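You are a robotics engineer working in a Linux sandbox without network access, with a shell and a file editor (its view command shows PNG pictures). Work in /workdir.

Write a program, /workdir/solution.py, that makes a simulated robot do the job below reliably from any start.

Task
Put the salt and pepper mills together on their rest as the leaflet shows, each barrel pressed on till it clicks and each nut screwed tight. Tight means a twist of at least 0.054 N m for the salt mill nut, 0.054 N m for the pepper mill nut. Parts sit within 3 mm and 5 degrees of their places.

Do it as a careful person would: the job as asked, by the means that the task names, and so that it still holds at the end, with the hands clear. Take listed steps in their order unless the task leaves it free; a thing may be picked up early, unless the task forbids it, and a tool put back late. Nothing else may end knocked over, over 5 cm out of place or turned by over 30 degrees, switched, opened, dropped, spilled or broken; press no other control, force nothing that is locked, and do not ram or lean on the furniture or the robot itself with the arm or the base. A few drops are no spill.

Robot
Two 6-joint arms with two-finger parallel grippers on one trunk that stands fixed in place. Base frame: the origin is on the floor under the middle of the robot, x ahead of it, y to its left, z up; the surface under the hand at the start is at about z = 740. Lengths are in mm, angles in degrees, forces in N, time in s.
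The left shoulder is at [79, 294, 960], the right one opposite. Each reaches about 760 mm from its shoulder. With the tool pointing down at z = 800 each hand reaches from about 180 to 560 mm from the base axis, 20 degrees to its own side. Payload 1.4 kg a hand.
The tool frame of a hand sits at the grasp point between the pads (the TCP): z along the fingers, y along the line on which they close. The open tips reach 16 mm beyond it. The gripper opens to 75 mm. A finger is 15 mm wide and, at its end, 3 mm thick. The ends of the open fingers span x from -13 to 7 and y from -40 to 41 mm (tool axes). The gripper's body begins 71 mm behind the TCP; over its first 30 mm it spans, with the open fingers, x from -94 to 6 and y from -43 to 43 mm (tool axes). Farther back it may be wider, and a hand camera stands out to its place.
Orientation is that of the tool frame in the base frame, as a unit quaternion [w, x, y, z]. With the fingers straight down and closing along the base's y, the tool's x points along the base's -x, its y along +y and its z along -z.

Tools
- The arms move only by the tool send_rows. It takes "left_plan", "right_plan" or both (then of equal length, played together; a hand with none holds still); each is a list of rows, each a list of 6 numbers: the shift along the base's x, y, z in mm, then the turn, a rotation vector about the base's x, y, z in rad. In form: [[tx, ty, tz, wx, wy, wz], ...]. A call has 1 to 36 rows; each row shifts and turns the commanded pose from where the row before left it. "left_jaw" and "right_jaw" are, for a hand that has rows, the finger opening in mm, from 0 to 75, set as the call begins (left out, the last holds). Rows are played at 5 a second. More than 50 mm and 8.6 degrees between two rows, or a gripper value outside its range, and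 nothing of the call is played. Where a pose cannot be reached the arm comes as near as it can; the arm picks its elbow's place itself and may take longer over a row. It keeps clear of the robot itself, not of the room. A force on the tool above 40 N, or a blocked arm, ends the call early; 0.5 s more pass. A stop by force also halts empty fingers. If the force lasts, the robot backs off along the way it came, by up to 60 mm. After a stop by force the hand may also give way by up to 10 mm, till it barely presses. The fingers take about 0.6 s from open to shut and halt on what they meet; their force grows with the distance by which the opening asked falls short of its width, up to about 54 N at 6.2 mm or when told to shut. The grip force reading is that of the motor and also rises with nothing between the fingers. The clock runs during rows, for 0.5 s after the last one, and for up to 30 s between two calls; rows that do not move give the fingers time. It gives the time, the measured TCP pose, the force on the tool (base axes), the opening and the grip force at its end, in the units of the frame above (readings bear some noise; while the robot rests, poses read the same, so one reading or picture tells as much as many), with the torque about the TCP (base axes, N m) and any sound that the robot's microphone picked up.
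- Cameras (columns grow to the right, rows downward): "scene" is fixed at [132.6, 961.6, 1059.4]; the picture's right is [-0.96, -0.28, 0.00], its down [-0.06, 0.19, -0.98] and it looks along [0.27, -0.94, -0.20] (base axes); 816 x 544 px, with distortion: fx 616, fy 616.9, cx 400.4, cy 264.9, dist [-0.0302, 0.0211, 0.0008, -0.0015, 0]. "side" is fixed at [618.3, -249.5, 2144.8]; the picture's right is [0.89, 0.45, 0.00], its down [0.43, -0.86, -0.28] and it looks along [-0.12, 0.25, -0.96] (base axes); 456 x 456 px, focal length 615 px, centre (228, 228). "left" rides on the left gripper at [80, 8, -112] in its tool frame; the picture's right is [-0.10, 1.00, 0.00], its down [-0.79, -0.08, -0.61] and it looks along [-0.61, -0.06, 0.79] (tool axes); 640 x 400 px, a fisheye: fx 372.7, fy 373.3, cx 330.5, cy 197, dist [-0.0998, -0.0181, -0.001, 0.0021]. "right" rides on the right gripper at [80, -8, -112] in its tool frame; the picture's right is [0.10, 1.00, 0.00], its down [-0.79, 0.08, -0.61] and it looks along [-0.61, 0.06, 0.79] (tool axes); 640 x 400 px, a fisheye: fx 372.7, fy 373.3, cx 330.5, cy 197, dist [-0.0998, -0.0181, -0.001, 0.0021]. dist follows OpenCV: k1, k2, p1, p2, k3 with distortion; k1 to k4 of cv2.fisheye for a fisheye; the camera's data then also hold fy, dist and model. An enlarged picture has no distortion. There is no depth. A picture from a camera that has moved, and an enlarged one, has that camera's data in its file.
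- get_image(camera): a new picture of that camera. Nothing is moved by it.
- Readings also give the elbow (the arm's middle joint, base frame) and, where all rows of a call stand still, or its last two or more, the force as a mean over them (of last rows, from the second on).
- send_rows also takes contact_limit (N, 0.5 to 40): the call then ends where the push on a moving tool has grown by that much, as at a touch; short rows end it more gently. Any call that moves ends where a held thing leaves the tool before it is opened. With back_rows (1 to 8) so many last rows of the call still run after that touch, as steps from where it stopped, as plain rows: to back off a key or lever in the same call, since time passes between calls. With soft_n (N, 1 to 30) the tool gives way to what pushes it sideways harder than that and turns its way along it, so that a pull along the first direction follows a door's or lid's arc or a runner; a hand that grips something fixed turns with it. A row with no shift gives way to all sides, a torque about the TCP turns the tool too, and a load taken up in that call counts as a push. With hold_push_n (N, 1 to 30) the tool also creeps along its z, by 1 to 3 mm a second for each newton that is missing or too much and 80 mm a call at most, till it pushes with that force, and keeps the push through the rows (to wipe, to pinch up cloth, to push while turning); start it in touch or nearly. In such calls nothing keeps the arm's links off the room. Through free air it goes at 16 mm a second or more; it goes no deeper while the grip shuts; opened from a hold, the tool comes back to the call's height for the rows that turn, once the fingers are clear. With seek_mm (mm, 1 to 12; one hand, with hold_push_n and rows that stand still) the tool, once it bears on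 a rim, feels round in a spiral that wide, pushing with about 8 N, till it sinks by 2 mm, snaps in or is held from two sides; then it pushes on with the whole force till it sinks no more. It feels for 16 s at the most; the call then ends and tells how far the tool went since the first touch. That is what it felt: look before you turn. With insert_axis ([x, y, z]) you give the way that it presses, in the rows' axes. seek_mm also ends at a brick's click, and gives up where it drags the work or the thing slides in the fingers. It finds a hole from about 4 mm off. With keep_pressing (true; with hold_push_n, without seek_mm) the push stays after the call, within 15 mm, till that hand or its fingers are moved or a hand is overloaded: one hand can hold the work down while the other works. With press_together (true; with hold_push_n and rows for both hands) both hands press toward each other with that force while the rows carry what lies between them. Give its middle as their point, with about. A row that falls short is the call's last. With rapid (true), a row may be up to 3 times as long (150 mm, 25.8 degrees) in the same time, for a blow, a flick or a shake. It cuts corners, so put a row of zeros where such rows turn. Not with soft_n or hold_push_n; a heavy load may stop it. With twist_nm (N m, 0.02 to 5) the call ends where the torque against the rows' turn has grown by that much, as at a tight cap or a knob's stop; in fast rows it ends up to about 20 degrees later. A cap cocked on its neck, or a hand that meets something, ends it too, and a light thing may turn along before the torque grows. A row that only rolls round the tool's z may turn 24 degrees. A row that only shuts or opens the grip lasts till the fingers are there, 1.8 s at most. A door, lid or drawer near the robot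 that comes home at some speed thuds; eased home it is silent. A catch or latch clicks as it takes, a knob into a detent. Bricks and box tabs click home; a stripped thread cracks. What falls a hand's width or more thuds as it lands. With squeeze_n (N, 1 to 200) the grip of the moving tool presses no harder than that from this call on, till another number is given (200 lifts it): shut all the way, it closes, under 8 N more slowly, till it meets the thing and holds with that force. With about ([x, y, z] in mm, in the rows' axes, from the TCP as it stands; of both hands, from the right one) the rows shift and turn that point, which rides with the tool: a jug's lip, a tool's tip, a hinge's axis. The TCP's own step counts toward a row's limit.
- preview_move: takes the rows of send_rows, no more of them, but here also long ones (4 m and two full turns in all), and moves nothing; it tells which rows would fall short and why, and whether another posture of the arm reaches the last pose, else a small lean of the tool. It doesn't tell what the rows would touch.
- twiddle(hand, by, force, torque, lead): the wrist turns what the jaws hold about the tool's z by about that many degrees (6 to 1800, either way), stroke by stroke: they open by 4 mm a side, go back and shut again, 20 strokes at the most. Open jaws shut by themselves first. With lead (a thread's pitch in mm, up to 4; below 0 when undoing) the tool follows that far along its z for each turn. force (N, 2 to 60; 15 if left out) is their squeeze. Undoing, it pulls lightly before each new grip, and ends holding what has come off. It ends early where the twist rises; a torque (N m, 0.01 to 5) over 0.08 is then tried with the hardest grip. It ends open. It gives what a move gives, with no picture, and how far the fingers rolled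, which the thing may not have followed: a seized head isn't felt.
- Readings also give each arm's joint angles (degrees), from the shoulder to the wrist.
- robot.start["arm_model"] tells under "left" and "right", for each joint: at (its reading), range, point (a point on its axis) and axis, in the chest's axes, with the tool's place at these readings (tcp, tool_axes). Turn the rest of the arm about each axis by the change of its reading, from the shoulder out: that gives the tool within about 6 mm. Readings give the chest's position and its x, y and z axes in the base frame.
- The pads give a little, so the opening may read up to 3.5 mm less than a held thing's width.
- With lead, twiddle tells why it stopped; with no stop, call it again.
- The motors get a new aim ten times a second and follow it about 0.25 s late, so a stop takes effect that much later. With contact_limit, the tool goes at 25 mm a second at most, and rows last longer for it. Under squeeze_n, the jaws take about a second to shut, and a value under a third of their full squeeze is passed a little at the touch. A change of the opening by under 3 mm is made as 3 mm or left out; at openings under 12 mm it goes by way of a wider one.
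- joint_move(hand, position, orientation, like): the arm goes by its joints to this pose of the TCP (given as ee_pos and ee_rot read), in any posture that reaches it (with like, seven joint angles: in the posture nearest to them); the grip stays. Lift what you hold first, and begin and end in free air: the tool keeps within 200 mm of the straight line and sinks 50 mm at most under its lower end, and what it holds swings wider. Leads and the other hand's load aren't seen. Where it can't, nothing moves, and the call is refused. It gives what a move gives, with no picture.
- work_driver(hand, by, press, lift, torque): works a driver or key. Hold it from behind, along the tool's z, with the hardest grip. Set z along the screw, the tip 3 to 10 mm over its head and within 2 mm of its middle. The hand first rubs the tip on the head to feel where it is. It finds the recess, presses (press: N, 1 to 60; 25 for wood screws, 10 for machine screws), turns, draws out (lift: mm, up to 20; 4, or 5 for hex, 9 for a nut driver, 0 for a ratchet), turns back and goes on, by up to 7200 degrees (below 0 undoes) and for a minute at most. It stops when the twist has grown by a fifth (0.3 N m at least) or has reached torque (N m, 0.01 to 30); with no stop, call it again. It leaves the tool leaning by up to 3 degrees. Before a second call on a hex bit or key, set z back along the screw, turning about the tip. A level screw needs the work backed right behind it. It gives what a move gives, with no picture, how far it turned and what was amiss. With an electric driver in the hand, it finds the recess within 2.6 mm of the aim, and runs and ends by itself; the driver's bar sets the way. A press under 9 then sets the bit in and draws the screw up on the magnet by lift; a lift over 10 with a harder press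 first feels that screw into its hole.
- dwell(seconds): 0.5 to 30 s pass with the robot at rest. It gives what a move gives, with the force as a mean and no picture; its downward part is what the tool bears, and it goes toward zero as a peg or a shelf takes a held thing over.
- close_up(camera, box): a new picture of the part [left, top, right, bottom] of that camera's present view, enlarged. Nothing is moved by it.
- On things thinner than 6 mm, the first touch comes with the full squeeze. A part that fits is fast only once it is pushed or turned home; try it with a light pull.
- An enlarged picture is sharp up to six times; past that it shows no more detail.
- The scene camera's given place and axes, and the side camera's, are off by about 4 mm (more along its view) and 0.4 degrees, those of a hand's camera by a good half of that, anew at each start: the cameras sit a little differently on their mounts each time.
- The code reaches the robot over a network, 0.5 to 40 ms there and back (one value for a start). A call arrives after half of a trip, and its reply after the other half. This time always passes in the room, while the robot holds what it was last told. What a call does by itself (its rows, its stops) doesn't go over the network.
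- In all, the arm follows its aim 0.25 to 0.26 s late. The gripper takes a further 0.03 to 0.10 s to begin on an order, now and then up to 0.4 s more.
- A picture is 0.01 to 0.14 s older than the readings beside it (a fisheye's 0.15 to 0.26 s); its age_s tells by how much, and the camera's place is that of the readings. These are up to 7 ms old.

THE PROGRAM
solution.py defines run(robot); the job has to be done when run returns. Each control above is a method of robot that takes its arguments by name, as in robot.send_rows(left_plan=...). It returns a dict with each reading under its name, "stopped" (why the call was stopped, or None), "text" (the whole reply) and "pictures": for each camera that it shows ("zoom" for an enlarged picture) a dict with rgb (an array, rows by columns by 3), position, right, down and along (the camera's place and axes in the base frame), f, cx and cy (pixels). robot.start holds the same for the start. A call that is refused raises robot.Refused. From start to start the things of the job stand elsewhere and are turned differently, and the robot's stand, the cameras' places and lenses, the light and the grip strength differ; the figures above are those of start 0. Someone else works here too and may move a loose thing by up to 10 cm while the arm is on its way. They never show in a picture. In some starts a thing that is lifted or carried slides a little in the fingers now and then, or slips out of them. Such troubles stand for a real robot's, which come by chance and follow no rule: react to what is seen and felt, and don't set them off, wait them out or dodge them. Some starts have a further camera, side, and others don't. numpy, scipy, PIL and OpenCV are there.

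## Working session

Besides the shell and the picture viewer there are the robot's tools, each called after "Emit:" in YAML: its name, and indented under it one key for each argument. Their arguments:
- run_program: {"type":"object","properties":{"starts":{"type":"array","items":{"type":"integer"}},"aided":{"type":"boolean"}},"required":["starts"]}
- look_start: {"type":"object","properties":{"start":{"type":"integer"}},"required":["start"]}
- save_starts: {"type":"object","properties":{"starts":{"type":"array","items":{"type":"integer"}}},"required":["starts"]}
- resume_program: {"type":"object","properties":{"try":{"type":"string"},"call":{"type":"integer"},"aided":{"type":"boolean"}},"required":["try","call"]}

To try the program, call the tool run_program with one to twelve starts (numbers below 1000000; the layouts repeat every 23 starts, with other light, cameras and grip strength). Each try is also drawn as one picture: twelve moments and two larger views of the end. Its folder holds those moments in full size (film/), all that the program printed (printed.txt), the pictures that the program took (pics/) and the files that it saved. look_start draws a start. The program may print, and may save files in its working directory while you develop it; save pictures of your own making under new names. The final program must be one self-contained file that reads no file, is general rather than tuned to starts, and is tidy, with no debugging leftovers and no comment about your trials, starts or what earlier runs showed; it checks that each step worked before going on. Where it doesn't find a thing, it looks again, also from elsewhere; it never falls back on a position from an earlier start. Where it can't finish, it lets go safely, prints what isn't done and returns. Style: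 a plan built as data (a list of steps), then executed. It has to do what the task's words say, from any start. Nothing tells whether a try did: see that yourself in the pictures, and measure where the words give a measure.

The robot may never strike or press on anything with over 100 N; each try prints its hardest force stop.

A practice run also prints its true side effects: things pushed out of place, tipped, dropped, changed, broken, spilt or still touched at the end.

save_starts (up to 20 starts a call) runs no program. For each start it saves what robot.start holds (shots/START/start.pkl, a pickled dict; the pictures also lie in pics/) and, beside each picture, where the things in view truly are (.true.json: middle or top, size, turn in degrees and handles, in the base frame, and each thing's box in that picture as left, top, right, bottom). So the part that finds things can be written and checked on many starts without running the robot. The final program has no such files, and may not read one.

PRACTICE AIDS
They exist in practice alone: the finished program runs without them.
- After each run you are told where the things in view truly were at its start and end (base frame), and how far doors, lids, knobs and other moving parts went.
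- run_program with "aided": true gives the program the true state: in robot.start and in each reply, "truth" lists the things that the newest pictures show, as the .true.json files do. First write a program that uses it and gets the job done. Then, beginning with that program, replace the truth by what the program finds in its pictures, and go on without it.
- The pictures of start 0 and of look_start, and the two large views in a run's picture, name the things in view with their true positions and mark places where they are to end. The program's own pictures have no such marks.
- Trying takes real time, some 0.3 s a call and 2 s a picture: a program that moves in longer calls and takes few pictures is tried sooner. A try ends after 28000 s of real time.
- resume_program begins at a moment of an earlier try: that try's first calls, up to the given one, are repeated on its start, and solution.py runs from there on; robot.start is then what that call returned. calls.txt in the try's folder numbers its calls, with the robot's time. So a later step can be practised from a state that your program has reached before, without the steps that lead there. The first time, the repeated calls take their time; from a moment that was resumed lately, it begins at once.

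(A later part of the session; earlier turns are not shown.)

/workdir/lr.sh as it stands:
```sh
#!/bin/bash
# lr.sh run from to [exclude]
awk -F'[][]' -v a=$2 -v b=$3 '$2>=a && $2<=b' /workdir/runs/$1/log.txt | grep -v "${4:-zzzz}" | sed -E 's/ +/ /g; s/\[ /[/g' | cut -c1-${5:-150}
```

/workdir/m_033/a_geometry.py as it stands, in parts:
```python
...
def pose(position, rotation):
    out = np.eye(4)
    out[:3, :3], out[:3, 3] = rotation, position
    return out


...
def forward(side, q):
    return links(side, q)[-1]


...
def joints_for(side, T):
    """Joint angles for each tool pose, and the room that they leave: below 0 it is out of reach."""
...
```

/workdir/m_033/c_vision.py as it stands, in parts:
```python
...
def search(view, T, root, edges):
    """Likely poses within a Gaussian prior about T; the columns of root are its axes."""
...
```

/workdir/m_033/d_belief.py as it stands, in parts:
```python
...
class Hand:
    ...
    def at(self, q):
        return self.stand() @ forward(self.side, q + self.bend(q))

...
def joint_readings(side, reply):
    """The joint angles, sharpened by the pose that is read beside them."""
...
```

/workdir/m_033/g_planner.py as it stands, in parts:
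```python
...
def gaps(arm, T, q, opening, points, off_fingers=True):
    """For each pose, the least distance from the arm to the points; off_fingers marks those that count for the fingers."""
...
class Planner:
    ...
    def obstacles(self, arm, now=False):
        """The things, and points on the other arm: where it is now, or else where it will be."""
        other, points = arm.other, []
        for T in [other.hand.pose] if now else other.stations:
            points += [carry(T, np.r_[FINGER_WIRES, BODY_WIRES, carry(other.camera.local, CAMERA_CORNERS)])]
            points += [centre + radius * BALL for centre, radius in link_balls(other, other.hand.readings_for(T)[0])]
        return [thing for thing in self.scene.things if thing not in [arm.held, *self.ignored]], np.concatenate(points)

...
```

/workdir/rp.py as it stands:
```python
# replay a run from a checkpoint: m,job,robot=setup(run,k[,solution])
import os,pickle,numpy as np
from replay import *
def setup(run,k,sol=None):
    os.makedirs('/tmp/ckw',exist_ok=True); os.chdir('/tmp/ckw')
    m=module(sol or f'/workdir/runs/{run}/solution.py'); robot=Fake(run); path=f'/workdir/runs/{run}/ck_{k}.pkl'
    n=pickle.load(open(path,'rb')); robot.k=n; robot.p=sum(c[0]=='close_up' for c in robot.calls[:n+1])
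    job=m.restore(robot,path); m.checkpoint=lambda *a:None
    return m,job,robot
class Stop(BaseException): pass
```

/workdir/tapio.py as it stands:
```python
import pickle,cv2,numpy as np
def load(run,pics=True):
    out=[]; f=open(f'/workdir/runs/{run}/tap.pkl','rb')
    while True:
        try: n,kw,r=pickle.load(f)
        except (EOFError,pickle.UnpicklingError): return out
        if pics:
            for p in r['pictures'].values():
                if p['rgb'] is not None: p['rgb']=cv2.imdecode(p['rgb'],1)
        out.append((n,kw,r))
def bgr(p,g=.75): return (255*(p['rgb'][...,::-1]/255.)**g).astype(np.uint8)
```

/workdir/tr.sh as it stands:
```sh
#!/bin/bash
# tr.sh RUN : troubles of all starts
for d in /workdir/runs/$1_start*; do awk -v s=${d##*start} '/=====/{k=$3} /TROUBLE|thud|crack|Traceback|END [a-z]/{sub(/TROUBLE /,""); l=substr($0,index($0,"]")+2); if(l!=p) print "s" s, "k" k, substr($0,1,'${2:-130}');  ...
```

```bash
cd /workdir && ./lr.sh 031_start149 415 450 "key" 150; echo; ./lr.sh 030_start117 535 565 "key" 150; echo; ./lr.sh 030_start119 850 875 "key" 150
```

```text
[417] v173 r see sleeve 0.79 s0 n120 d[-0.1 -0.2 -0. -0.2 0.3] 
[417] v174 l see sleeve 0.94 s7 n54 d[3.3 -5.9 -4.7 0.5 -0. ] MOVED
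[417] v175 r see sleeve 0.79 s8 n95 d[-0.4 -0.3 1.2 -0.4 0.7] 
[417] v175 r see shaft 0.61 s9 n160 d[-0.1 0.3 0.5 -0.2 -0.2] 
[417] v176 l see shaft 0.64 s1 n177 d[0.3 -0.4 0.2 -0.3 -0.3] 
[417] line_up miss [-0.2 -0.4 -1.2] turn [-0.5 0.5 0.2]
[418] lower 138.7 p0 miss [-0.2 -0.4 -0.9] F [2.4 1.7 -0.1]
[419] lower 133.7 p0 miss [0.1 0.5 0.2] F [3.6 3.3 1.6]
[420] lower 128.7 p0 miss [-0.4 0.7 1. ] F [1.6 1.5 0.6]
[421] lower 126.2 p0 miss [-0.8 0.1 -0.5] F [0.8 0. -0.3]
[422] lower 123.7 p0 miss [0.2 -0.9 2. ] F [1.8 0.8 0.4]
[423] lower 121.2 p0 miss [0.7 -0.3 4.5] F [-3.4 -3.3 -1. ]
[424] lower 122.2 p1 miss [-1.9 -2.6 0.8] F [0.6 -0.3 0.2]
[425] lower 119.7 p0 miss [-0.1 -0.4 5.3] F [-0.6 -0.5 -0.1]
[426] lower 121.5 p1 miss [-1.8 -1.9 0.2] F [2.7 1.7 1. ]
[427] lower 119.0 p0 miss [0.1 0.9 5.7] F [2.6 2.7 -0.2]
[428] lower 121.2 p1 miss [-2.5 -2. -3. ] F [-2.4 -2.8 -1.6]
[429] lower 116.7 p0 miss [0.4 1. 5. ] F [-0.6 0.8 -0.8]
[430] lower 118.2 p1 miss [-2.6 -2. -2.4] F [-0.2 -0.5 0.5]
[431] lower 114.3 p0 miss [-0.8 -0.1 0.5] F [0.6 1.9 -0.2]
[432] lower 111.8 p0 miss [-0.7 0.2 2.8] F [-0.2 1. 0.5]
[433] lower 109.3 p0 miss [-0.3 0.5 4.4] F [-0.7 -0.1 1. ]
[434] lower 110.2 p1 miss [-2.1 -0.8 -0.2] F [-3.5 -3.1 -0.5]
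[435] lower 107.7 p0 miss [0.4 1.4 2.6] F [-1. -1. -0.1]
[436] lower 105.2 p0 miss [0.2 1.3 4.1] F [2.3 1.7 1.3]
[437] lower 102.7 p0 miss [0.1 1.5 5.2] F [0.2 -0.4 0.4]
[438] lower 42.5 p0 miss [8.9 9.8 35.9] F [-0.3 -0.2 4.6]
[439] lower 40.0 p0 miss [1.9 3.9 24.3] F [-1.3 -2.3 -0.1]
[440] lower 37.5 p0 miss [2.3 4. 23.3] F [-1. 0.2 0.9]
[441] lower 35.0 p0 miss [2.2 3.9 23.9] F [2.2 0.8 2.6]
[442] lower 32.5 p0 miss [2.5 3.6 21.9] F [-1. -0.6 1.3]
[443] lower 30.0 p0 miss [2.6 4. 21.6] F [0.2 -0.4 1.3]
[444] lower 27.5 p0 miss [2.6 3.8 22.3] F [0.4 0.3 1.7]
[445] lower 25.0 p0 miss [2.6 3.6 23.1] F [-0.2 -0.1 1.3]
[446] lower 22.5 p0 miss [2.6 3.5 22.1] F [-0.3 -0.3 0.5]
[447] lower 20.0 p0 miss [2.4 3.4 22.2] F [-0.3 0.3 1.8]
[448] lower 17.5 p0 miss [2.5 3.4 21.8] F [0.7 0.6 0. ]
[449] lower 15.0 p0 miss [2.5 3.4 21.1] F [1.2 1.1 0.3]
[450] lower 12.5 p0 miss [2.3 3.2 20.4] F [1.5 1.2 1.9]

[535] lower 139.9 p0 miss [-0.3 -0.3 4.1] F [0.5 -0.3 -0.1]
[536] lower 140.5 p1 miss [-2.2 -2.7 -3.8] F [-2.8 -2.5 -0.4]
[537] lower 132.8 p0 miss [1.1 0.3 5.1] F [3. 3.3 1.3]
[538] lower 134.3 p1 miss [-2.9 -3.2 -2.5] F [1.9 2.2 0.3]
[539] lower 134.3 p0 miss [-0.9 -1.2 0.5] F [-1.9 -2. -1.2]
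[540] lower 129.3 p0 miss [-0.1 0.4 -0.5] F [1.6 1. 0.3]
[541] lower 126.8 p0 miss [-0.8 -0.3 -0.8] F [-2.2 -1.6 -1. ]
[542] lower 124.3 p0 miss [-0.8 -0.2 2.1] F [-0.6 -1.3 -0.5]
[543] lower 121.8 p0 miss [0.1 0.6 4.9] F [-0.6 -1. -0.8]
[544] lower 123.3 p1 miss [-2.2 -1.7 -2.4] F [-2.6 -3.8 -0.1]
[545] lower 119.4 p0 miss [0.2 1.2 2.6] F [-1. -1. 0.6]
[546] lower 116.9 p0 miss [0.7 1.5 5.1] F [-1.1 -1.3 -0.4]
[547] lower 118.4 p1 miss [-1.9 -1.4 -3.9] F [-3.3 -2.4 -1.1]
[548] lower 113.0 p0 miss [1.2 1.5 2.7] F [-2.8 -2.5 -0.7]
[549] lower 110.5 p0 miss [1.8 2.1 5.3] F [2.4 2.1 0.8]
[550] lower 112.4 p1 miss [-1.2 -1.2 -2.2] F [0.6 1.4 -0.2]
[551] lower 108.7 p0 miss [0.5 0.6 0.8] F [2.1 0.2 0.8]
[552] lower 106.2 p0 miss [0.8 0.7 2.3] F [0.1 0.8 -1.5]
[553] lower 103.7 p0 miss [1.3 1.4 4.4] F [1. 2.6 0.3]
[554] lower 104.5 p1 miss [-2.5 -1.9 -3.6] F [-1.9 -3. 0.3]
[555] lower 42.5 p0 miss [4.5 3.9 16.9] F [-0.6 -1. 3.5]
[556] lower 40.0 p0 miss [4.4 4. 19.2] F [-1.2 0.1 2.3]
[557] lower 55.7 p1 miss [-3.4 -3.1 -2.8] F [1.7 0.9 1.4]
[558] lower 42.5 p0 miss [-1.1 -1. 5.9] F [0.1 -0.7 0.6]
[559] lower 40.0 p0 miss [-1.1 -0.9 4.9] F [0.3 0. 0.6]
[560] lower 37.5 p0 miss [-0.8 -0.8 4.8] F [0. -1. 0.4]
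[561] lower 35.0 p0 miss [-0.2 -0.3 5.8] F [-0.1 -0.4 -0.2]
[562] lower 32.5 p0 miss [0.9 0.7 8.5] F [-0.6 0.8 0.4]
[563] lower 37.5 p1 miss [-2.5 -2.5 -1.9] F [0.3 0.1 -0.2]
[564] lower 34.1 p0 miss [-1.3 -0.7 2.9] F [-0.8 -0.7 0. ]
[565] lower 31.6 p0 miss [-1.1 -0.5 4.5] F [-2.9 -2.1 -0.3]

[850] grip head 51.0 off [0.2 -1.1 0.5] force [0.2 0.2 0.2] pads on part [-0.7 -0.9 13.4]
[853] v296 l see rest 0.63 s1 n83 d[0.2 -0.3 0.2 -0. -0.1] 
[853] v296 l see head 0.48 s2 n105 d[0.2 -0.2 0.4 -0.6 -0.5] 
[853] place 0.09417921297332467 True [488.4 -27.4 865. ]
[854] WATCH cost 2.2 dist 300 from vertical 69 own 55 apart 81
[857] v297 l see head 0.60 s1 n106 d[0.1 -0.1 -0.2 -0.1 0.1] 
[857] v298 r see head 0.82 s3 n94 d[-2.3 -1.2 0.2 0.3 0.6] 
[857] v299 l see shaft 0.53 s7 n127 d[-2.1 -2.1 -0.3 -0.5 0.3] 
[857] v300 r see shaft 0.66 s6 n117 d[2.7 0.5 -1.3 -0.4 -0.4] 
[857] line_up miss [3.8 2.3 5.8] turn [0.2 0.1 -0.1]
[860] v301 l see head 0.64 s1 n108 d[0.2 -0.2 -0.2 -0. 0.1] 
[860] v302 r see head 0.84 s3 n85 d[-0.8 -1.2 0.2 0.2 0.2] 
[860] v303 l see shaft 0.54 s5 n122 d[0.9 -0.2 -0.6 -0.2 -0.2] 
[860] v304 r see shaft 0.68 s4 n117 d[1. 0.6 -0.8 -0.2 -0.1] 
[860] line_up miss [0.8 -0.2 -2.5] turn [0.5 0.5 -0.3]
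[861] lower 58.5 p0 miss [0. 0.7 -5. ] F [0.5 -0.7 0.1]
[862] lower 49.5 p0 miss [-0. -0. -3.9] F [0.7 -0.6 -0.4]
[863] lower 44.0 p0 miss [-0.6 0.5 -5.1] F [2.8 -2.7 -0.3]
[864] lower 37.5 p0 miss [-0.8 0.6 -4.2] F [0.9 -0.1 -0.5]
[865] lower 31.8 p0 miss [-0.7 0.7 -4.4] F [1. -1.7 -0.2]
[866] lower 10.0 p0 miss [7.4 -5.8 11.6] F [1.4 -0.6 2.8]
[867] lower 7.5 p0 miss [1.2 -2.1 12.7] F [-1.9 1.9 2.3]
[868] lower 5.0 p0 miss [1.4 -2.1 15.2] F [0.5 -0.3 3.5]
[869] lower 16.7 p1 miss [-1.7 1. 4. ] F [0.6 0.1 2.3]
[870] lower 17.2 p2 miss [-1.6 0.8 3. ] F [0.1 0.7 2.6]
[871] lower 16.7 p3 miss [-1.5 0.8 3.1] F [0. -0.2 2.3]
[872] wiggle 19.8 -> 10.6 [-1.9 2.3 -0.7]
[873] lower 8.1 p0 miss [-1.1 1. -0.4] F [1.8 -1.6 0.8]
[874] lower 5.6 p0 miss [-2.5 2. -1.4] F [2.1 -2.1 -0.3]
[875] lower 2.7 p0 miss [-2.4 1.4 0.7] F [0.8 -0.7 0.1]
```

```bash
cd /workdir && ./tr.sh 033 150; ./lr.sh 033_start210 160 215 "key" 150; echo; ./lr.sh 033_start222 215 265 "key" 150
```

```text
s208 k2 [181] END a holder is not found
s210 k6 [191] the shaft is held up 11 mm above its seat
s210 k8 [278] the ring is not where it should be
s212 k10 [415] the sleeve is held up 64 mm above its seat
s212 k12 [551] the barrel is held up 25 mm above its seat
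s212 k10 [664] the sleeve is not where it should be
s212 k8 [799] END the sleeve cannot be found again
s213 k16 [627] the right arm was stopped: stopped in row 7 (right hand): the held thing left the tool; the commanded pose is now the measured one
s213 k16 [647] !! send_rows stopped in row 15 (right hand): the held thing left the tool; the commanded pose is now the measured one heard: thud | stopped in r
s213 k16 [647] the right arm was stopped: stopped in row 15 (right hand): the held thing left the tool; the commanded pose is now the measured one
s213 k18 [782] !! send_rows stopped in row 18 (left hand): the held thing left the tool; the commanded pose is now the measured one heard: thud | stopped in ro
s213 k18 [782] the left arm was stopped: stopped in row 18 (left hand): the held thing left the tool; the commanded pose is now the measured one
s213 k21 [977] a pose was out of the reach of the left arm
s218 k5 [134] the foot is not where it should be
s219 k4 [83] the foot is not where it should be
s219 k10 [463] the left arm was stopped: stopped in row 9 (left hand): the force on the tool changed by as much as was asked; the commanded pose now lies on th
s221 k9 [309] no free path is found for the left arm
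s221 k9 [329] a pose was out of the reach of the left arm
s222 k6 [243] the shaft is held up 10 mm above its seat
[160] v86 r see shaft 0.77 s11 n385 d[4.9 0.5 -3.4 -0.1 0.5] 
[163] grip shaft 5.4 off [1.1 -0.8 2.1] force [-0.1 0.5 0.5] pads on part [-0.8 0. 69.7]
[166] v87 r see shaft 0.70 s9 n146 d[-2.1 0.2 0.7 -0.3 5.6] 
[166] place 0.009822117181379925 True [354.7 -43.4 756.8]
[167] WATCH cost 1.1 dist 350 from vertical 61 own 38 apart 81
[170] v88 r see rest 0.80 s20 n174 d[-4.5 1.7 -0.7 0.1 0.9] 
[170] v89 l see rest 0.67 s9 n235 d[-0.3 -0.8 -1.6 0.2 0.5] 
[170] v90 r see shaft 0.64 s2 n146 d[-1.7 -1.5 0.2 -2.2 2.8] 
[170] v91 l see shaft 0.72 s2 n158 d[-2.6 -0.8 1.4 -1.8 -0.5] MOVED
[170] v92 r see shaft 0.53 s2 n136 d[0. -0.1 1.8 1.5 -1.9] 
[170] v92 r see foot 0.52 s1 n438 d[0.7 0.7 -0. 0.4 0.5] MOVED
[170] v93 l see foot 0.57 s12 n418 d[-0.7 0.8 0.3 -0.4 -0.4] 
[170] line_up miss [1.8 -6.1 10. ] turn [-0.6 -0.6 -0.1]
[173] v94 r see rest 0.84 s5 n191 d[-0.3 -0.1 -0.2 -0.1 0.3] 
[173] v95 l see rest 0.75 s4 n283 d[0.2 -0.9 -0.5 -0. 0.1] 
[173] v96 r see shaft 0.60 s1 n154 d[-0.3 -0.1 0.8 0.4 -0.2] 
[173] v97 l see shaft 0.69 s4 n155 d[-0.8 1.4 0.7 0.6 0.2] 
[173] v98 r see foot 0.53 s4 n427 d[0.4 0.2 -0.1 0.2 0.1] 
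[173] v99 l see foot 0.65 s6 n434 d[-0.5 1.1 0.8 -0.3 -0.3] 
[173] line_up miss [0.5 -2.3 1. ] turn [-0.6 -0.1 0.1]
[174] lower 45.3 p0 miss [-0.1 -0.6 -0.4] F [0. 0.3 1.3]
[175] lower 40.3 p0 miss [-0.9 0.3 -0.6] F [-0.2 -0.7 0.2]
[176] lower 35.3 p0 miss [-0.2 1.1 -0.7] F [0.1 0. -1.1]
[177] lower 30.3 p0 miss [-0.3 1.2 0.2] F [-1. -0.2 0.5]
[178] lower 25.3 p0 miss [-0.9 0.6 0.2] F [0.7 -0.5 0.4]
[179] lower 20.3 p0 miss [-0.7 0.9 -0.6] F [1.1 1.5 -0.6]
[180] lower 17.8 p0 miss [0.6 -0.3 0.4] F [0.1 -0.6 -0.3]
[181] lower 15.3 p0 miss [1. -0. -0.1] F [1. 1.5 -1.2]
[182] lower 12.8 p0 miss [0.1 -1. -0.1] F [0.5 -0.2 -0.4]
[183] lower 10.3 p0 miss [1.1 -0.9 1.1] F [-0.2 -0.9 3.1]
[184] lower 7.8 p0 miss [1. -0.5 3.4] F [-0.7 -0.2 2.8]
[185] lower 5.3 p0 miss [1. -0.3 5.8] F [-1.1 -0.4 6.6]
[186] lower 7.7 p1 miss [0.9 -0.4 3.5] F [-0.8 -0.3 3.3]
[187] lower 7.7 p2 miss [0.7 -0.7 3.3] F [-1.5 -1. 3.9]
[188] lower 7.5 p3 miss [0.7 -0.7 3.4] F [-0.4 -0.2 5.9]
[189] wiggle 10.9 -> 11.3 [0.6 -0.3 3.4]
[190] wiggle 10.9 -> 11.4 [-0.3 0.1 4.4]
[191] wiggle 10.9 -> 11.5 [0.4 -0.6 4.3]
[191] TROUBLE the shaft is held up 11 mm above its seat
[197] v100 r see rest 0.88 s16 n240 d[-2.4 0.9 -0.3 0.4 0.7] 
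[197] v100 r see shaft 0.55 s1 n154 d[-0.7 -0.5 0.9 0.2 0.1] 
[197] place 0.011647531119883729 True [354.5 -43.2 757. ]
[199] WATCH cost 1.7 dist 300 from vertical 77 own 37 apart 94
[202] v101 r see rest 0.82 s2 n198 d[0.2 0.4 -0.3 0.1 0.1] 
[202] v102 l see rest 0.70 s1 n204 d[-0.7 -0.2 -1.1 0. 0.3] 
[202] v103 r see shaft 0.63 s1 n152 d[-0.7 -0.4 0.9 -0. 0.2] 
[202] v104 l see shaft 0.66 s3 n185 d[-0.6 1.7 0.8 -3.9 -1. ] 
[202] v105 r see foot 0.50 s0 n429 d[-0. 0.1 0.1 0. 0. ] 
[202] v106 l see foot 0.67 s4 n328 d[-0.3 0.7 0.2 -0.3 -0.3] 
[202] line_up miss [-2.1 -3. 0.6] turn [-0.9 0.4 0.1]
[205] v107 r see rest 0.83 s2 n181 d[-0.6 -0.1 0.1 -0.1 0.1] 
[205] v108 l see rest 0.71 s1 n218 d[0.1 -0.4 -0.2 -0. 0.1] 
[205] v109 r see shaft 0.64 s1 n146 d[-0.3 -0.1 -0.1 -0.5 0.9] 
[205] v110 l see shaft 0.62 s2 n185 d[-1.4 4.4 0.7 -1.1 -0.3] 
[205] v111 r see foot 0.61 s2 n424 d[0.2 0.3 -0.2 0.3 0. ] 
[205] v112 l see foot 0.72 s3 n332 d[-0.3 0.8 0.2 -0.2 -0.2] 
[205] line_up miss [0.3 0.3 1.8] turn [-0.1 -0.1 -0.3]
[206] lower 46.1 p0 miss [0.7 0.8 2.2] F [0.8 2. -0.6]
[207] lower 41.1 p0 miss [-0.1 0.1 2.5] F [-1.1 -0.3 0.1]
[208] lower 36.1 p0 miss [1. 1.2 3.5] F [-0.7 0.1 0.2]
[209] lower 31.1 p0 miss [0.3 0.8 3.6] F [0.4 0.5 0.9]
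[210] lower 26.1 p0 miss [-0.8 0.3 3.1] F [-0.3 -1.2 -0.1]
[211] lower 21.1 p0 miss [-0.3 -1. 2.2] F [-2.3 -1.7 -0.2]
[212] lower 16.1 p0 miss [0.7 0.8 3.8] F [1. 0.5 0.6]
[213] lower 13.6 p0 miss [-0. 0.1 3.9] F [-0.7 0.5 0.4]
[214] lower 11.1 p0 miss [0.3 0.5 4. ] F [0.5 -0.4 -0.4]
[215] lower 8.6 p0 miss [-0.4 -0.2 3.4] F [0.5 -0.7 -0.7]

[221] grip shaft 5.4 off [-0.9 0.5 -0.5] force [-0.2 -0. 0.1] pads on part [0.4 0.5 72.9]
[224] v91 r see rest 0.86 s3 n102 d[0.9 0.2 0.6 0.2 -0.1] 
[224] v91 r see shaft 0.76 s8 n170 d[-0.6 -1.7 0.4 -4.9 1.8] 
[224] place 0.5946097485223292 True [487.1 179.6 755.9]
[225] WATCH cost 0.8 dist 300 from vertical 69 own 50 apart 86
[228] v92 l see rest 0.74 s6 n169 d[-0.4 0.4 -1.4 0.2 -0.2] 
[228] v93 r see shaft 0.75 s3 n169 d[-1.6 -2.2 0.3 -3.3 2.3] 
[228] v94 l see shaft 0.63 s7 n174 d[0.2 -0.3 2. 0.5 -1.5] 
[228] v95 r see foot 0.89 s4 n96 d[-0.8 -0.5 -0.1 0.2 -0. ] 
[228] v96 l see foot 0.71 s5 n396 d[-0.3 1.1 0.5 -0.2 -0.1] 
[228] line_up miss [0.3 -1. 9.4] turn [0.5 -0.6 0.6]
[229] lower 53.7 p0 miss [-0.3 -0.5 -0.2] F [3. 3.1 0.5]
[230] lower 48.7 p0 miss [-3.8 -5.5 -10.9] F [1.7 2.4 -0.9]
[231] lower 33.8 p0 miss [-1.8 -3.2 -11.1] F [3.7 3.7 -0.4]
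[232] lower 18.6 p0 miss [1.3 0.4 -5.5] F [1.6 1.5 0.6]
[233] lower 18.6 p0 miss [0.3 0.5 -3.9] F [2.4 2.4 -1.1]
[234] lower 13.3 p0 miss [1. 1.9 -2.3] F [-2.5 -3.1 -0.5]
[235] lower 9.5 p0 miss [2.4 3.7 1.8] F [0.2 0.9 1.6]
[236] lower 7.0 p0 miss [2.7 4.1 3.4] F [-1.3 -0.5 2.4]
[237] lower 4.5 p0 miss [2.9 4.2 5.5] F [-2.4 -2.4 2.9]
[238] lower 6.5 p1 miss [2.2 3.7 2.7] F [-3.6 -3.5 0.7]
[239] lower 5.6 p2 miss [2.6 3.9 3.7] F [1.7 2.4 2.7]
[240] lower 5.8 p3 miss [2.2 4. 3.3] F [2.3 3. 3.3]
[241] wiggle 9.1 -> 9.7 [1.7 2.3 3.4]
[242] wiggle 9.1 -> 10.3 [2.8 2.9 4.2]
[243] wiggle 9.1 -> 9.6 [1.6 1.8 3.9]
[243] TROUBLE the shaft is held up 10 mm above its seat
[248] v97 r see shaft 0.75 s0 n169 d[-0.4 -0.7 -0.1 -1.3 0.9] 
[248] place 0.8339358229126772 True [487.2 179.5 755.9]
[250] WATCH cost 1.5 dist 350 from vertical 61 own 49 apart 87
[253] v98 l see rest 0.83 s4 n251 d[-0.1 2.7 0.2 0.1 0.3] 
[253] v99 r see shaft 0.72 s3 n168 d[2.9 3.7 -2.1 1.3 -1. ] 
[253] v100 l see shaft 0.68 s6 n158 d[0. 1. 1.1 2.5 0.4] 
[253] v101 r see foot 0.80 s1 n138 d[-0.6 1. 0.4 0.2 -0. ] 
[253] v102 l see foot 0.72 s17 n425 d[0.6 0.5 0. -0.1 -0.3] 
[253] line_up miss [0.1 -2.6 6.8] turn [-0.2 -0.3 -0.1]
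[256] v103 l see rest 0.80 s5 n293 d[-0.3 -0. 0.1 -0. 0.2] 
[256] v104 r see shaft 0.73 s3 n171 d[2.9 3.6 -2.5 0.4 -0.4] 
[256] v105 l see shaft 0.68 s5 n166 d[-1.2 1.9 0.1 3.7 1.6] 
[256] v106 r see foot 0.70 s1 n204 d[-0. 0.2 0. -0.1 -0.2] 
[256] v107 l see foot 0.73 s4 n433 d[0.3 0.1 -0. -0. -0.2] 
[256] line_up miss [-1. -3.1 -1.8] turn [-0.5 0.2 -0. ]
[259] v108 l see rest 0.78 s3 n283 d[-0.2 -0.1 -0. -0. 0.2] 
[259] v109 r see shaft 0.69 s1 n138 d[0.4 0.3 -1.2 -2.2 1.5] 
[259] v110 l see shaft 0.71 s3 n157 d[-1.2 2.5 0.3 3.8 1.5] 
[259] v111 r see foot 0.72 s2 n184 d[-0.4 0.1 0.1 -0.1 -0. ] 
[259] v112 l see foot 0.72 s2 n431 d[0.2 0.1 0. -0. -0.2] 
[259] line_up miss [0.4 -1.4 -0.1] turn [-0.2 -0.1 -0. ]
[260] lower 44.2 p0 miss [0.2 -0.5 1.2] F [1.9 2.3 -0.5]
[261] lower 39.2 p0 miss [-1.1 -2.4 -3.7] F [0.6 1.1 -1.3]
[262] lower 31.5 p0 miss [-2.3 -3.2 -12.5] F [1.6 1.1 -0.8]
[263] lower 31.5 p0 miss [-0. -0.1 -10.5] F [3.3 4.5 -1.1]
[264] lower 19.5 p0 miss [-1.4 -2. -12. ] F [2.5 3. -1.4]
[265] lower 6.0 p0 miss [0.2 0.4 -3.9] F [1.2 0.6 1.8]
```

```bash
cd /workdir && ./lr.sh 033_start221 285 420 "key\|lower" 210; echo; ./lr.sh 033_start219 445 480 "key" 210
```

```text
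[287] v108 l see rest 0.84 s3 n219 d[0.9 -0.2 -0.1 -0.1 -0.1] 
[287] v109 r see rest 0.74 s6 n131 d[0.3 2.7 -0.6 0.4 0. ] 
[287] v110 l see ring 0.80 s1 n107 d[-0.4 0.1 0.1 0.1 -0.3] 
[287] v111 r see ring 0.80 s16 n92 d[1.3 -3.1 1.4 0.2 0.1] 
[287] v112 l see foot 0.73 s8 n310 d[-1.2 -0.1 0.2 -0.1 -0.1] 
[287] v113 r see foot 0.65 s8 n349 d[-0.2 -3. 1.7 0.1 -0.1] 
[287] line_up miss [-0.9 0.8 -0. ] turn [0.6 0.4 -0.7]
[303] met 0.5198288871134764
[308] v114 r see rest 0.76 s7 n133 d[0.6 1. -0.4 0.1 -0.1] 
[308] v115 l see rest 0.75 s3 n172 d[0.2 -0.5 -0.4 -0.1 0. ] 
[308] v116 r see ring 0.80 s9 n59 d[0.8 -2.8 1.3 0.2 -0. ] 
[308] v117 l see ring 0.89 s5 n97 d[-1.3 -0.4 0.5 -0.2 -0.3] 
[308] SEATED salt ring [-0.8 -0.7 0.1] tilt 0.2 TRUE 
[308] ===== 9 fit the pepper mill's ring clock 444 real 661 cpu 68
[308] PLAN ring at [350.6 -286.9 751. ] left pitch 54 bearing 320 pick 2.8 total 6.2
[309] TROUBLE no free path is found for the left arm
[310] PLAN ring at [350.6 -286.9 751. ] left pitch 54 bearing 330 pick 5.4 total 8.7
[310] TROUBLE no free path is found for the left arm
[311] PLAN ring at [350.6 -286.9 751. ] left pitch 54 bearing 320 pick 8.6 total 12.0
[314] v118 l see ring 0.79 s2 n166 d[-1.2 0.8 -0.4 -0.2 -0.1] 
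[316] v119 l see ring 0.77 s1 n159 d[-0.3 0.3 -0. -0.2 -0. ] 
[324] grip ring 33.0 off [1.4 -0.1 0.2] force [-0.1 0.9 -0. ] pads on part [-0.6 0.3 19.2]
[327] v120 l see ring 0.77 s0 n100 d[-0.2 0.2 0.2 -0. 0.1] 
[327] place 3.744198097231868 True [483.8 31.9 773.2]
[328] !! send_rows None left hand out of reach, approached as far as the arm can: row 6 (row 6: the arm would meet the other arm; short by 9.0 mm and 0.0 degrees)
[329] TROUBLE a pose was out of the reach of the left arm
[331] v121 l see ring 0.77 s0 n115 d[-0. 0.1 -0.1 0.2 0.2] 
[331] place 5.408719900822294 True [483.9 31.8 773.2]
[332] !! send_rows None left hand out of reach, approached as far as the arm can: row 3 (row 3: the arm would meet the other arm; short by 4.0 mm and 0.0 degrees)
[333] TROUBLE a pose was out of the reach of the left arm
[335] v122 l see ring 0.80 s1 n111 d[-0.3 0.2 0.2 -0.4 -0.3] 
[335] place 9.379221264968006 True [483.9 31.8 773.2]
[336] !! send_rows None left hand out of reach, approached as far as the arm can: row 4 (row 4: the arm would meet the other arm; short by 9.0 mm and 0.0 degrees)
[337] TROUBLE a pose was out of the reach of the left arm
[339] !! send_rows None left hand out of reach, approached as far as the arm can: row 6 (row 6: the arm would meet the other arm; short by 5.0 mm and 0.0 degrees)
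[340] TROUBLE a pose was out of the reach of the left arm
[342] v123 l see ring 0.78 s1 n110 d[-0.2 0.1 0.2 -0.3 -0.3] 
[342] place 13.354022708157535 True [484. 31.8 773.2]
[344] v124 l see ring 0.79 s1 n112 d[-0.1 0.3 0.1 -0.4 0. ] 
[344] v124 l see shaft 0.72 s5 n143 d[3.4 -9. -2.1 -3.2 -0.8] 
[344] line_up miss [-3.3 -1.5 -2.5] turn [0.8 1.4 0.2]
[346] v125 l see ring 0.78 s1 n107 d[-0.1 0.3 0.1 -0.3 0. ] 
[346] v125 l see shaft 0.78 s4 n154 d[3.3 -13.1 -1.3 -4.6 -1.1] 
[346] line_up miss [-2.5 1.7 -3.7] turn [0.6 1. -0.5]
[348] v126 l see ring 0.75 s0 n109 d[-0.1 0.2 0.1 -0.2 0. ] 
[348] v126 l see shaft 0.71 s4 n148 d[3.8 -13.6 -1.1 -5. -1.3] 
[348] line_up miss [-0.2 1.3 -2.5] turn [0.1 0.1 -0.2]
[349] WATCH cost 0.3 dist 300 from vertical 61 own 76 apart 100
[352] v127 l see rest 0.77 s6 n119 d[-0.6 3.5 1. 0.2 0.4] MOVED
[352] v128 r see rest 0.81 s1 n98 d[-1. -2.6 0.1 -0.2 0.1] 
[352] v129 l see ring 0.81 s0 n100 d[-0. -0. 0. -0.2 -0. ] 
[352] v130 r see ring 0.80 s1 n93 d[-0.3 2.5 1. 0.5 0.3] MOVED
[352] v131 l see ring 0.65 s10 n102 d[-0.1 -0.3 -1. -0.1 0.2] 
[352] v131 l see foot 0.69 s6 n314 d[-0.4 -2.5 -0.5 -0.3 -0.2] MOVED
[352] v132 r see foot 0.70 s5 n379 d[-0.5 1.1 0.4 0.2 0.2] 
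[352] line_up miss [2.7 -0.3 0.2] turn [-0.3 -0.6 -0.5]
[355] v133 l see rest 0.71 s11 n125 d[0.2 1.2 0.2 -0. 0.2] 
[355] v134 r see rest 0.79 s2 n103 d[0.4 -0. -0.3 -0.1 -0.1] 
[355] v135 l see ring 0.74 s2 n93 d[1. -2.4 -1. 1.5 0.3] MOVED
[355] v136 r see ring 0.79 s1 n91 d[-0.6 2.1 1.1 -0.7 -0.2] MOVED
[355] v137 l see ring 0.66 s4 n107 d[-0.2 0.2 -0.4 -0.3 -0.1] 
[355] v137 l see foot 0.69 s6 n318 d[0.5 -1.1 -0.4 -0.3 0.1] 
[355] v138 r see foot 0.69 s1 n381 d[0.1 0.1 0. 0.2 0.1] 
[355] line_up miss [0.7 1.2 -2.2] turn [0.2 -0.1 0.1]
[370] met 1.1461491070630245
[375] v139 r see rest 0.81 s6 n105 d[0.7 -0.2 0. -0. -0. ] 
[375] v140 l see rest 0.69 s4 n124 d[-0.4 0.9 0.5 0.1 0.2] 
[375] v141 r see ring 0.74 s12 n72 d[0.9 -0.8 0.3 0.3 0.1] 
[375] v142 l see ring 0.89 s6 n101 d[0.7 -1.2 -0.7 -0.4 -0.2] 
[375] SEATED pepper ring [0.4 -0. 0.2] tilt 0.2 TRUE 
[375] ===== 10 fit the salt mill's sleeve clock 542 real 804 cpu 83
[375] PLAN sleeve at [579.7 33.6 751.1] left pitch 36 bearing 310 pick 0.9 total 1.1
[378] v143 l see sleeve 0.81 s2 n230 d[-1.1 0.7 -0.4 -0.2 -0. ] 
[380] v144 l see sleeve 0.87 s1 n218 d[-0.3 0. 0.2 -0.2 -0.2] 
[388] grip sleeve 13.3 off [3. 0.7 -0.5] force [-0.2 -0.1 -0.2] pads on part [-1.3 2.5 13.6]
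[390] v145 l see sleeve 0.91 s1 n133 d[-0.6 0.7 0.1 -0.4 -0.1] 
[390] place 0.19076749033501605 True [386.6 60.4 815.4]
[391] WATCH cost 1.7 dist 300 from vertical 69 own 60 apart 92
[394] v146 l see rest 0.90 s6 n141 d[1.9 -1.9 -0.2 -0.1 -0.2] 
[394] v146 l see sleeve 0.87 s0 n131 d[-0.4 0.3 0.2 -0.2 0. ] 
[394] v147 r see sleeve 0.93 s3 n77 d[-1. -4.2 1. -0.1 0.1] 
[394] v148 l see shaft 0.71 s8 n205 d[-4.3 4. 3. 1. 1. ] 
[394] v149 r see shaft 0.66 s7 n124 d[4.2 7.7 3.7 5.7 -3.1] 
[394] line_up miss [0.7 3.3 8.9] turn [-0. 0.2 0. ]
[397] v150 l see rest 0.89 s3 n161 d[0.3 -0.3 -0.8 -0.1 -0. ] 
[397] v150 l see sleeve 0.90 s0 n126 d[-0.4 0.3 0.2 -0.2 0.1] 
[397] v151 r see sleeve 0.91 s2 n75 d[-1.4 -2.4 1.1 0.2 0. ] 
[397] v152 l see shaft 0.76 s3 n220 d[0.8 -1.1 2. -1.2 -1.2] 
[397] v153 r see shaft 0.74 s9 n156 d[0.1 -0.4 3.3 2.3 -1.3] 
[397] line_up miss [-0. -1. 1.1] turn [-0.3 0. -0.1]
[416] met 30.28831526791305

[445] lower 135.5 p0 miss [0.4 -1.1 2.4] F [-1.6 0.7 0.2]
[446] lower 130.5 p0 miss [-1.3 -0.3 2.1] F [-0.2 1.1 1. ]
[447] lower 128.0 p0 miss [-0.2 -1.1 3.8] F [0.3 0.3 -0.1]
[448] lower 128.3 p1 miss [-3.6 2.1 -2.7] F [-0.4 0.1 0.3]
[449] lower 128.3 p0 miss [-1.6 0.5 -1.1] F [-0.1 -0.7 0.4]
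[450] lower 128.3 p0 miss [-1.4 0.3 -1.4] F [-0.9 0.7 0.2]
[451] lower 128.3 p0 miss [0.4 -0.6 0.8] F [0.2 0.3 -0.5]
[452] lower 125.8 p0 miss [1.2 -1.3 3.5] F [0.1 -0.6 0.8]
[453] lower 125.8 p1 miss [-1.9 1.3 -2.4] F [1.4 -2.2 0.6]
[454] lower 121.9 p0 miss [-0.2 0.2 1.4] F [-1.2 0.3 -0.4]
[455] lower 119.4 p0 miss [0.9 -0.6 3.2] F [1.7 -2.1 0.8]
[456] lower 116.9 p0 miss [0.9 -0.5 4.1] F [0.4 0.7 -0.3]
[457] lower 114.4 p0 miss [0.2 0. 2.2] F [1.4 -1.2 -0.5]
[458] lower 111.9 p0 miss [1.2 -0.8 2.7] F [-0.8 0.3 0.8]
[459] lower 109.4 p0 miss [1.2 -0.8 3.5] F [-0.2 -0.5 0. ]
[460] lower 106.9 p0 miss [2.4 -1.7 5. ] F [0.1 1.1 1.4]
[461] lower 104.4 p0 miss [2.8 -2. 5.6] F [-0.2 -0.6 0.5]
[462] lower 101.9 p0 miss [1.4 -0.7 4. ] F [-0.5 0.5 -0.2]
[463] !! send_rows stopped in row 9 (left hand): the force on the tool changed by as much as was asked; the commanded pose now lies on the row's line, as far along as the tool got 
[463] TROUBLE the left arm was stopped: stopped in row 9 (left hand): the force on the tool changed by as much as was asked; the commanded pose now lies on the row's line, as far along as the tool got
[468] v167 l see sleeve 0.83 s6 n89 d[-2.2 1.6 0. 7.7 9.4] MOVED
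[468] place 0.6429775716322942 True [392.7 6. 815.1]
[470] WATCH cost 1.9 dist 350 from vertical 53 own 73 apart 100
[473] v168 l see sleeve 0.78 s0 n94 d[0.1 -0. -0.1 0.4 -0.1] 
[473] v169 r see sleeve 0.91 s1 n79 d[0.1 -1.9 1.9 -0.4 -0.2] 
[473] v170 l see shaft 0.57 s2 n167 d[-1.6 0.6 0.8 -0.6 -0.5] 
[473] v171 r see shaft 0.75 s18 n178 d[1.6 6.7 -4. 1.6 -0.1] 
[473] line_up miss [-2.3 2.4 6.1] turn [0.4 0.4 -0. ]
[476] v172 l see sleeve 0.80 s1 n91 d[0.6 -0.5 -0.2 0.2 0.2] 
[476] v173 r see sleeve 0.97 s1 n58 d[-0.5 -1.6 1. -0.4 -0.3] 
[476] v174 l see shaft 0.61 s2 n180 d[5.4 -5. 1. -2.9 -3.2] 
[476] v175 r see shaft 0.70 s26 n201 d[1.8 7.8 -2.3 2.4 -0.6] 
[476] line_up miss [-0.8 0.8 0.8] turn [0.2 0.3 -0.2]
[477] lower 141.3 p0 miss [0.3 0.2 0.2] F [1.9 -1.1 0.7]
[478] lower 136.3 p0 miss [0.7 -0. 1.1] F [-1.3 1.6 0.3]
[479] lower 131.3 p0 miss [-0.2 0.8 -1. ] F [-0.5 0.1 1.1]
[480] lower 128.8 p0 miss [0.4 0.2 -0.5] F [1.3 0.2 0.8]
```

```bash
cd /workdir && grep -h "out of reach" runs/03[0-3]_start*/log.txt | sed -E 's/.*\(row [0-9]+: ([^;]*);.*/\1/' | sort | uniq -c; grep -c "meet the other arm" runs/03[0-3]_start*/log.txt | grep -v ":0"; grep -c "no free path" runs/03[0-3]_start*/log.txt | grep -v ":0"; for r in 030 031 032; do ./tr.sh $r 120; done | grep -v "held up"
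```

```text
      3 joint 4 at its end (1 is at the shoulder)
      7 the arm would meet the other arm
runs/031_start144/log.txt:1
runs/033_start213/log.txt:2
runs/033_start221/log.txt:4
runs/033_start221/log.txt:2
s115 k3 [264] the shaft is not where it should be
s115 k24 [1561] a pose was out of the reach of the right arm
s117 k4 [205] the foot is not where it should be
s117 k17 [934] no way is found to bring the head to its place
s117 k17 [960] END no way is found to bring the head to its place
s118 k4 [134] the foot is not where it should be
s118 k7 [302] the shaft is not where it should be
s119 k9 [417] the left arm was stopped: stopped in row 7 (left hand): the force on the tool changed by as much as was asked; the
s120 k15 [651] the collar is not between the fingers
s122 k4 [131] the foot is not where it should be
s124 k7 [315] a pose was out of the reach of the left arm
s124 k10 [506] the left arm was stopped: stopped in row 6 (left hand): the held thing left the tool; the commanded pose is now th
s124 k15 [710] the left arm was stopped: stopped in row 8 (left hand): the held thing left the tool; the commanded pose is now th
s124 k15 [723] the collar is not between the fingers
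s128 k4 [146] the foot is not where it should be
s134 k13 [519] a pose is beyond the reach of the right arm
s134 k16 [725] the collar is not where it should be
s137 k15 [618] the collar is not between the fingers
s139 k16 [679] !! send_rows stopped in row 12 (left hand): the held thing left the tool; the commanded pose is now the measured o
s139 k16 [679] the left arm was stopped: stopped in row 12 (left hand): the held thing left the tool; the commanded pose is now t
s139 k18 [784] the right arm was stopped: stopped in row 8 (right hand): the held thing left the tool; the commanded pose is now 
s144 k20 [906] a pose was out of the reach of the left arm
s144 k22 [1129] the nut has missed the shaft
s148 k5 [181] the shaft is not where it should be
s148 k15 [738] the collar is not where it should be
s150 k5 [171] a pose is beyond the reach of the right arm
s150 k7 [311] the right arm was stopped: stopped in row 7 (right hand): the held thing left the tool; the commanded pose is now 
s152 k13 [495] the right arm was stopped: stopped in row 8 (right hand): the held thing left the tool; the commanded pose is now 
s155 k4 [130] the foot is not where it should be
s158 k16 [719] the left arm was stopped: stopped in row 7 (left hand): the held thing left the tool; the commanded pose is now th
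s159 k11 [423] !! send_rows stopped in row 12 (left hand): the held thing left the tool; the commanded pose is now the measured o
s159 k11 [423] the left arm was stopped: stopped in row 12 (left hand): the held thing left the tool; the commanded pose is now t
s170 k8 [375] a pose was out of the reach of the left arm
s174 k20 [860] the nut is not where it should be
s180 k18 [803] a pose is beyond the reach of the left arm
```

```bash
cd /workdir && cat replay.py; grep -n "out of reach" runs/033_start221/log.txt | cut -c1-400 | head -3; sed -n 326,345p runs/033_start221/calls.txt | cut -c1-330
```

```text
import pickle,cv2,glob,os,sys,numpy as np
from tapio import load
class Fake:
    class Refused(Exception): pass
    def __init__(s,run):
        s.calls=load(run,False); s.start=s.calls[0][2]; s.k=0
        s.files=sorted(glob.glob(f'/workdir/runs/{run}/pics/*_zoom.png'),key=lambda f:int(os.path.basename(f).split('_')[0])); s.p=0
        n=sum(c[0]=='close_up' for c in s.calls); s.files=s.files[-n:]
    def __getattr__(s,name):
        def call(**kw):
            s.k+=1
            if s.k>=len(s.calls): raise SystemExit('end of replay')
            n,_,r=s.calls[s.k]
            assert n==name,(s.k,n,name)
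            if name=='close_up':
                r['pictures']['zoom']['rgb']=cv2.imread(s.files[s.p])[...,::-1].copy(); s.file=s.files[s.p]; s.p+=1
            return r
        return call
def module(path):
    import types; m=types.ModuleType('sol'); sys.modules['sol']=m; exec(compile(open(path).read(),path,'exec'),m.__dict__); return m
390:[328] !! send_rows None left hand out of reach, approached as far as the arm can: row 6 (row 6: the arm would meet the other arm; short by 9.0 mm and 0.0 degrees)
395:[332] !! send_rows None left hand out of reach, approached as far as the arm can: row 3 (row 3: the arm would meet the other arm; short by 4.0 mm and 0.0 degrees)
400:[336] !! send_rows None left hand out of reach, approached as far as the arm can: row 4 (row 4: the arm would meet the other arm; short by 9.0 mm and 0.0 degrees)
326 481.0 s send_rows
327 481.0 s close_up
328 483.5 s send_rows
329 484.2 s joint_move
330 485.5 s send_rows
331 485.5 s close_up
332 487.2 s send_rows
333 487.9 s joint_move
334 489.2 s send_rows
335 489.3 s close_up
336 491.2 s send_rows
337 491.9 s joint_move
338 493.2 s send_rows
339 495.6 s send_rows
340 496.4 s joint_move
341 497.9 s send_rows
342 497.9 s close_up
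343 507.2 s send_rows
344 507.3 s close_up
345 509.5 s send_rows
```

```bash
cd /workdir && cat > t_meet.py <<'EOF'
import sys,re
from rp import *
from tapio import load
for run,k in (('033_start221',9),('033_start213',21),('031_start144',20)):
    m,job,robot=setup(run,k)
    calls=robot.calls
    for i,(name,kw,r) in enumerate(calls):
        if 'meet the other arm' in r.get('text',''):
            side='left' if 'left_plan' in kw else 'right'; arm=[a for a in job.arms if a.side==side][0]; o=arm.other
            prev=calls[i-1][2] if 'left_ee_pos' in calls[i-1][2] else calls[i-2][2]
            qs={s:m.joint_readings(s,r) for s in m.SIDES}
            row=int(re.search(r'row (\d+): the arm',r['text'])[1])
            T=m.forward(side,m.joint_readings(side,prev)); out=[]
            o.hand.q=qs[o.side]; o.hand.pose=o.hand.at(o.hand.q)
            pts=job.planner.obstacles(arm,True)[1]
            for rw in kw[side+'_plan']:
                T=m.pose(T[:3,3]+rw[:3],m.Rotation.from_rotvec(rw[3:]).as_matrix()@T[:3,:3]); q,_=m.joints_for(side,T)
                out.append(round(float(m.gaps(arm,arm.hand.at(q)[None],q[None],40,pts)[0])))
            print(run,i,side,'row',row,'of',len(out),'gaps',out,'end',np.round(r[side+'_ee_pos']),'other',np.round(r[o.side+'_ee_pos']), np.degrees(qs[side]).round())
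            print('    ',[l for l in r['text'].split('\n') if 'reach' in l][0][:300])
EOF
OMP_NUM_THREADS=1 python3 t_meet.py
```

```text
033_start221 328 left row 6 of 28 gaps [43, 44, 41, 37, 32, 25, 21, 20, 22, 29, 31, 50, 50, 50, 50, 50, 50, 50, 50, 50, 50, 50, 50, 50, 50, 50, 50, 50] end [ 332. -277.  840.] other [ 250. -364.  992.] [ 70.  63.  53.  20. 118.  25.]
     left hand out of reach, approached as far as the arm can: row 6 (row 6: the arm would meet the other arm; short by 9.0 mm and 0.0 degrees)
033_start221 332 left row 3 of 26 gaps [32, 28, 23, 20, 19, 19, 20, 25, 26, 39, 50, 50, 50, 50, 50, 50, 50, 50, 50, 50, 50, 50, 50, 50, 50, 50] end [ 326. -267.  838.] other [ 250. -364.  992.] [ 70.  63.  51.  26. 117.  25.]
     left hand out of reach, approached as far as the arm can: row 3 (row 3: the arm would meet the other arm; short by 4.0 mm and 0.0 degrees)
033_start221 336 left row 4 of 27 gaps [31, 27, 24, 21, 20, 18, 18, 18, 22, 28, 35, 50, 50, 50, 50, 50, 50, 50, 50, 50, 50, 50, 50, 50, 50, 50, 50] end [ 321. -256.  833.] other [ 250. -364.  992.] [ 70.  63.  50.  30. 117.  25.]
     left hand out of reach, approached as far as the arm can: row 4 (row 4: the arm would meet the other arm; short by 9.0 mm and 0.0 degrees)
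033_start221 339 left row 6 of 26 gaps [34, 34, 31, 28, 25, 23, 22, 21, 20, 19, 19, 20, 21, 21, 21, 22, 22, 21, 23, 31, 35, 50, 50, 50, 50, 50] end [ 316. -245.  839.] other [ 250. -364.  992.] [ 70.  62.  49.  35. 116.  25.]
     left hand out of reach, approached as far as the arm can: row 6 (row 6: the arm would meet the other arm; short by 5.0 mm and 0.0 degrees)
033_start213 962 left row 1 of 1 gaps [18] end [480.  63. 929.] other [444. -65. 992.] [ 35.  41.  61.  66. 121.  74.]
     left hand out of reach, approached as far as the arm can: row 1 (row 1: the arm would meet the other arm; short by 3.0 mm and 0.0 degrees)
033_start213 976 left row 1 of 24 gaps [19, 20, 23, 28, 34, 40, 47, 50, 50, 50, 50, 50, 50, 50, 50, 50, 50, 50, 50, 50, 50, 50, 50, 50] end [480.  62. 926.] other [444. -65. 992.] [ 35.  42.  61.  67. 121.  74.]
     left hand out of reach, approached as far as the arm can: row 1 (row 1: the arm would meet the other arm; short by 4.0 mm and 1.0 degrees)
031_start144 905 left row 1 of 24 gaps [17, 19, 22, 27, 33, 39, 46, 50, 50, 50, 50, 50, 50, 50, 50, 50, 50, 50, 50, 50, 50, 50, 50, 50] end [478.  62. 926.] other [442. -66. 989.] [ 36.  41.  62.  66. 121.  74.]
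     left hand out of reach, approached as far as the arm can: row 1 (row 1: the arm would meet the other arm; short by 6.0 mm and 1.0 degrees)
```

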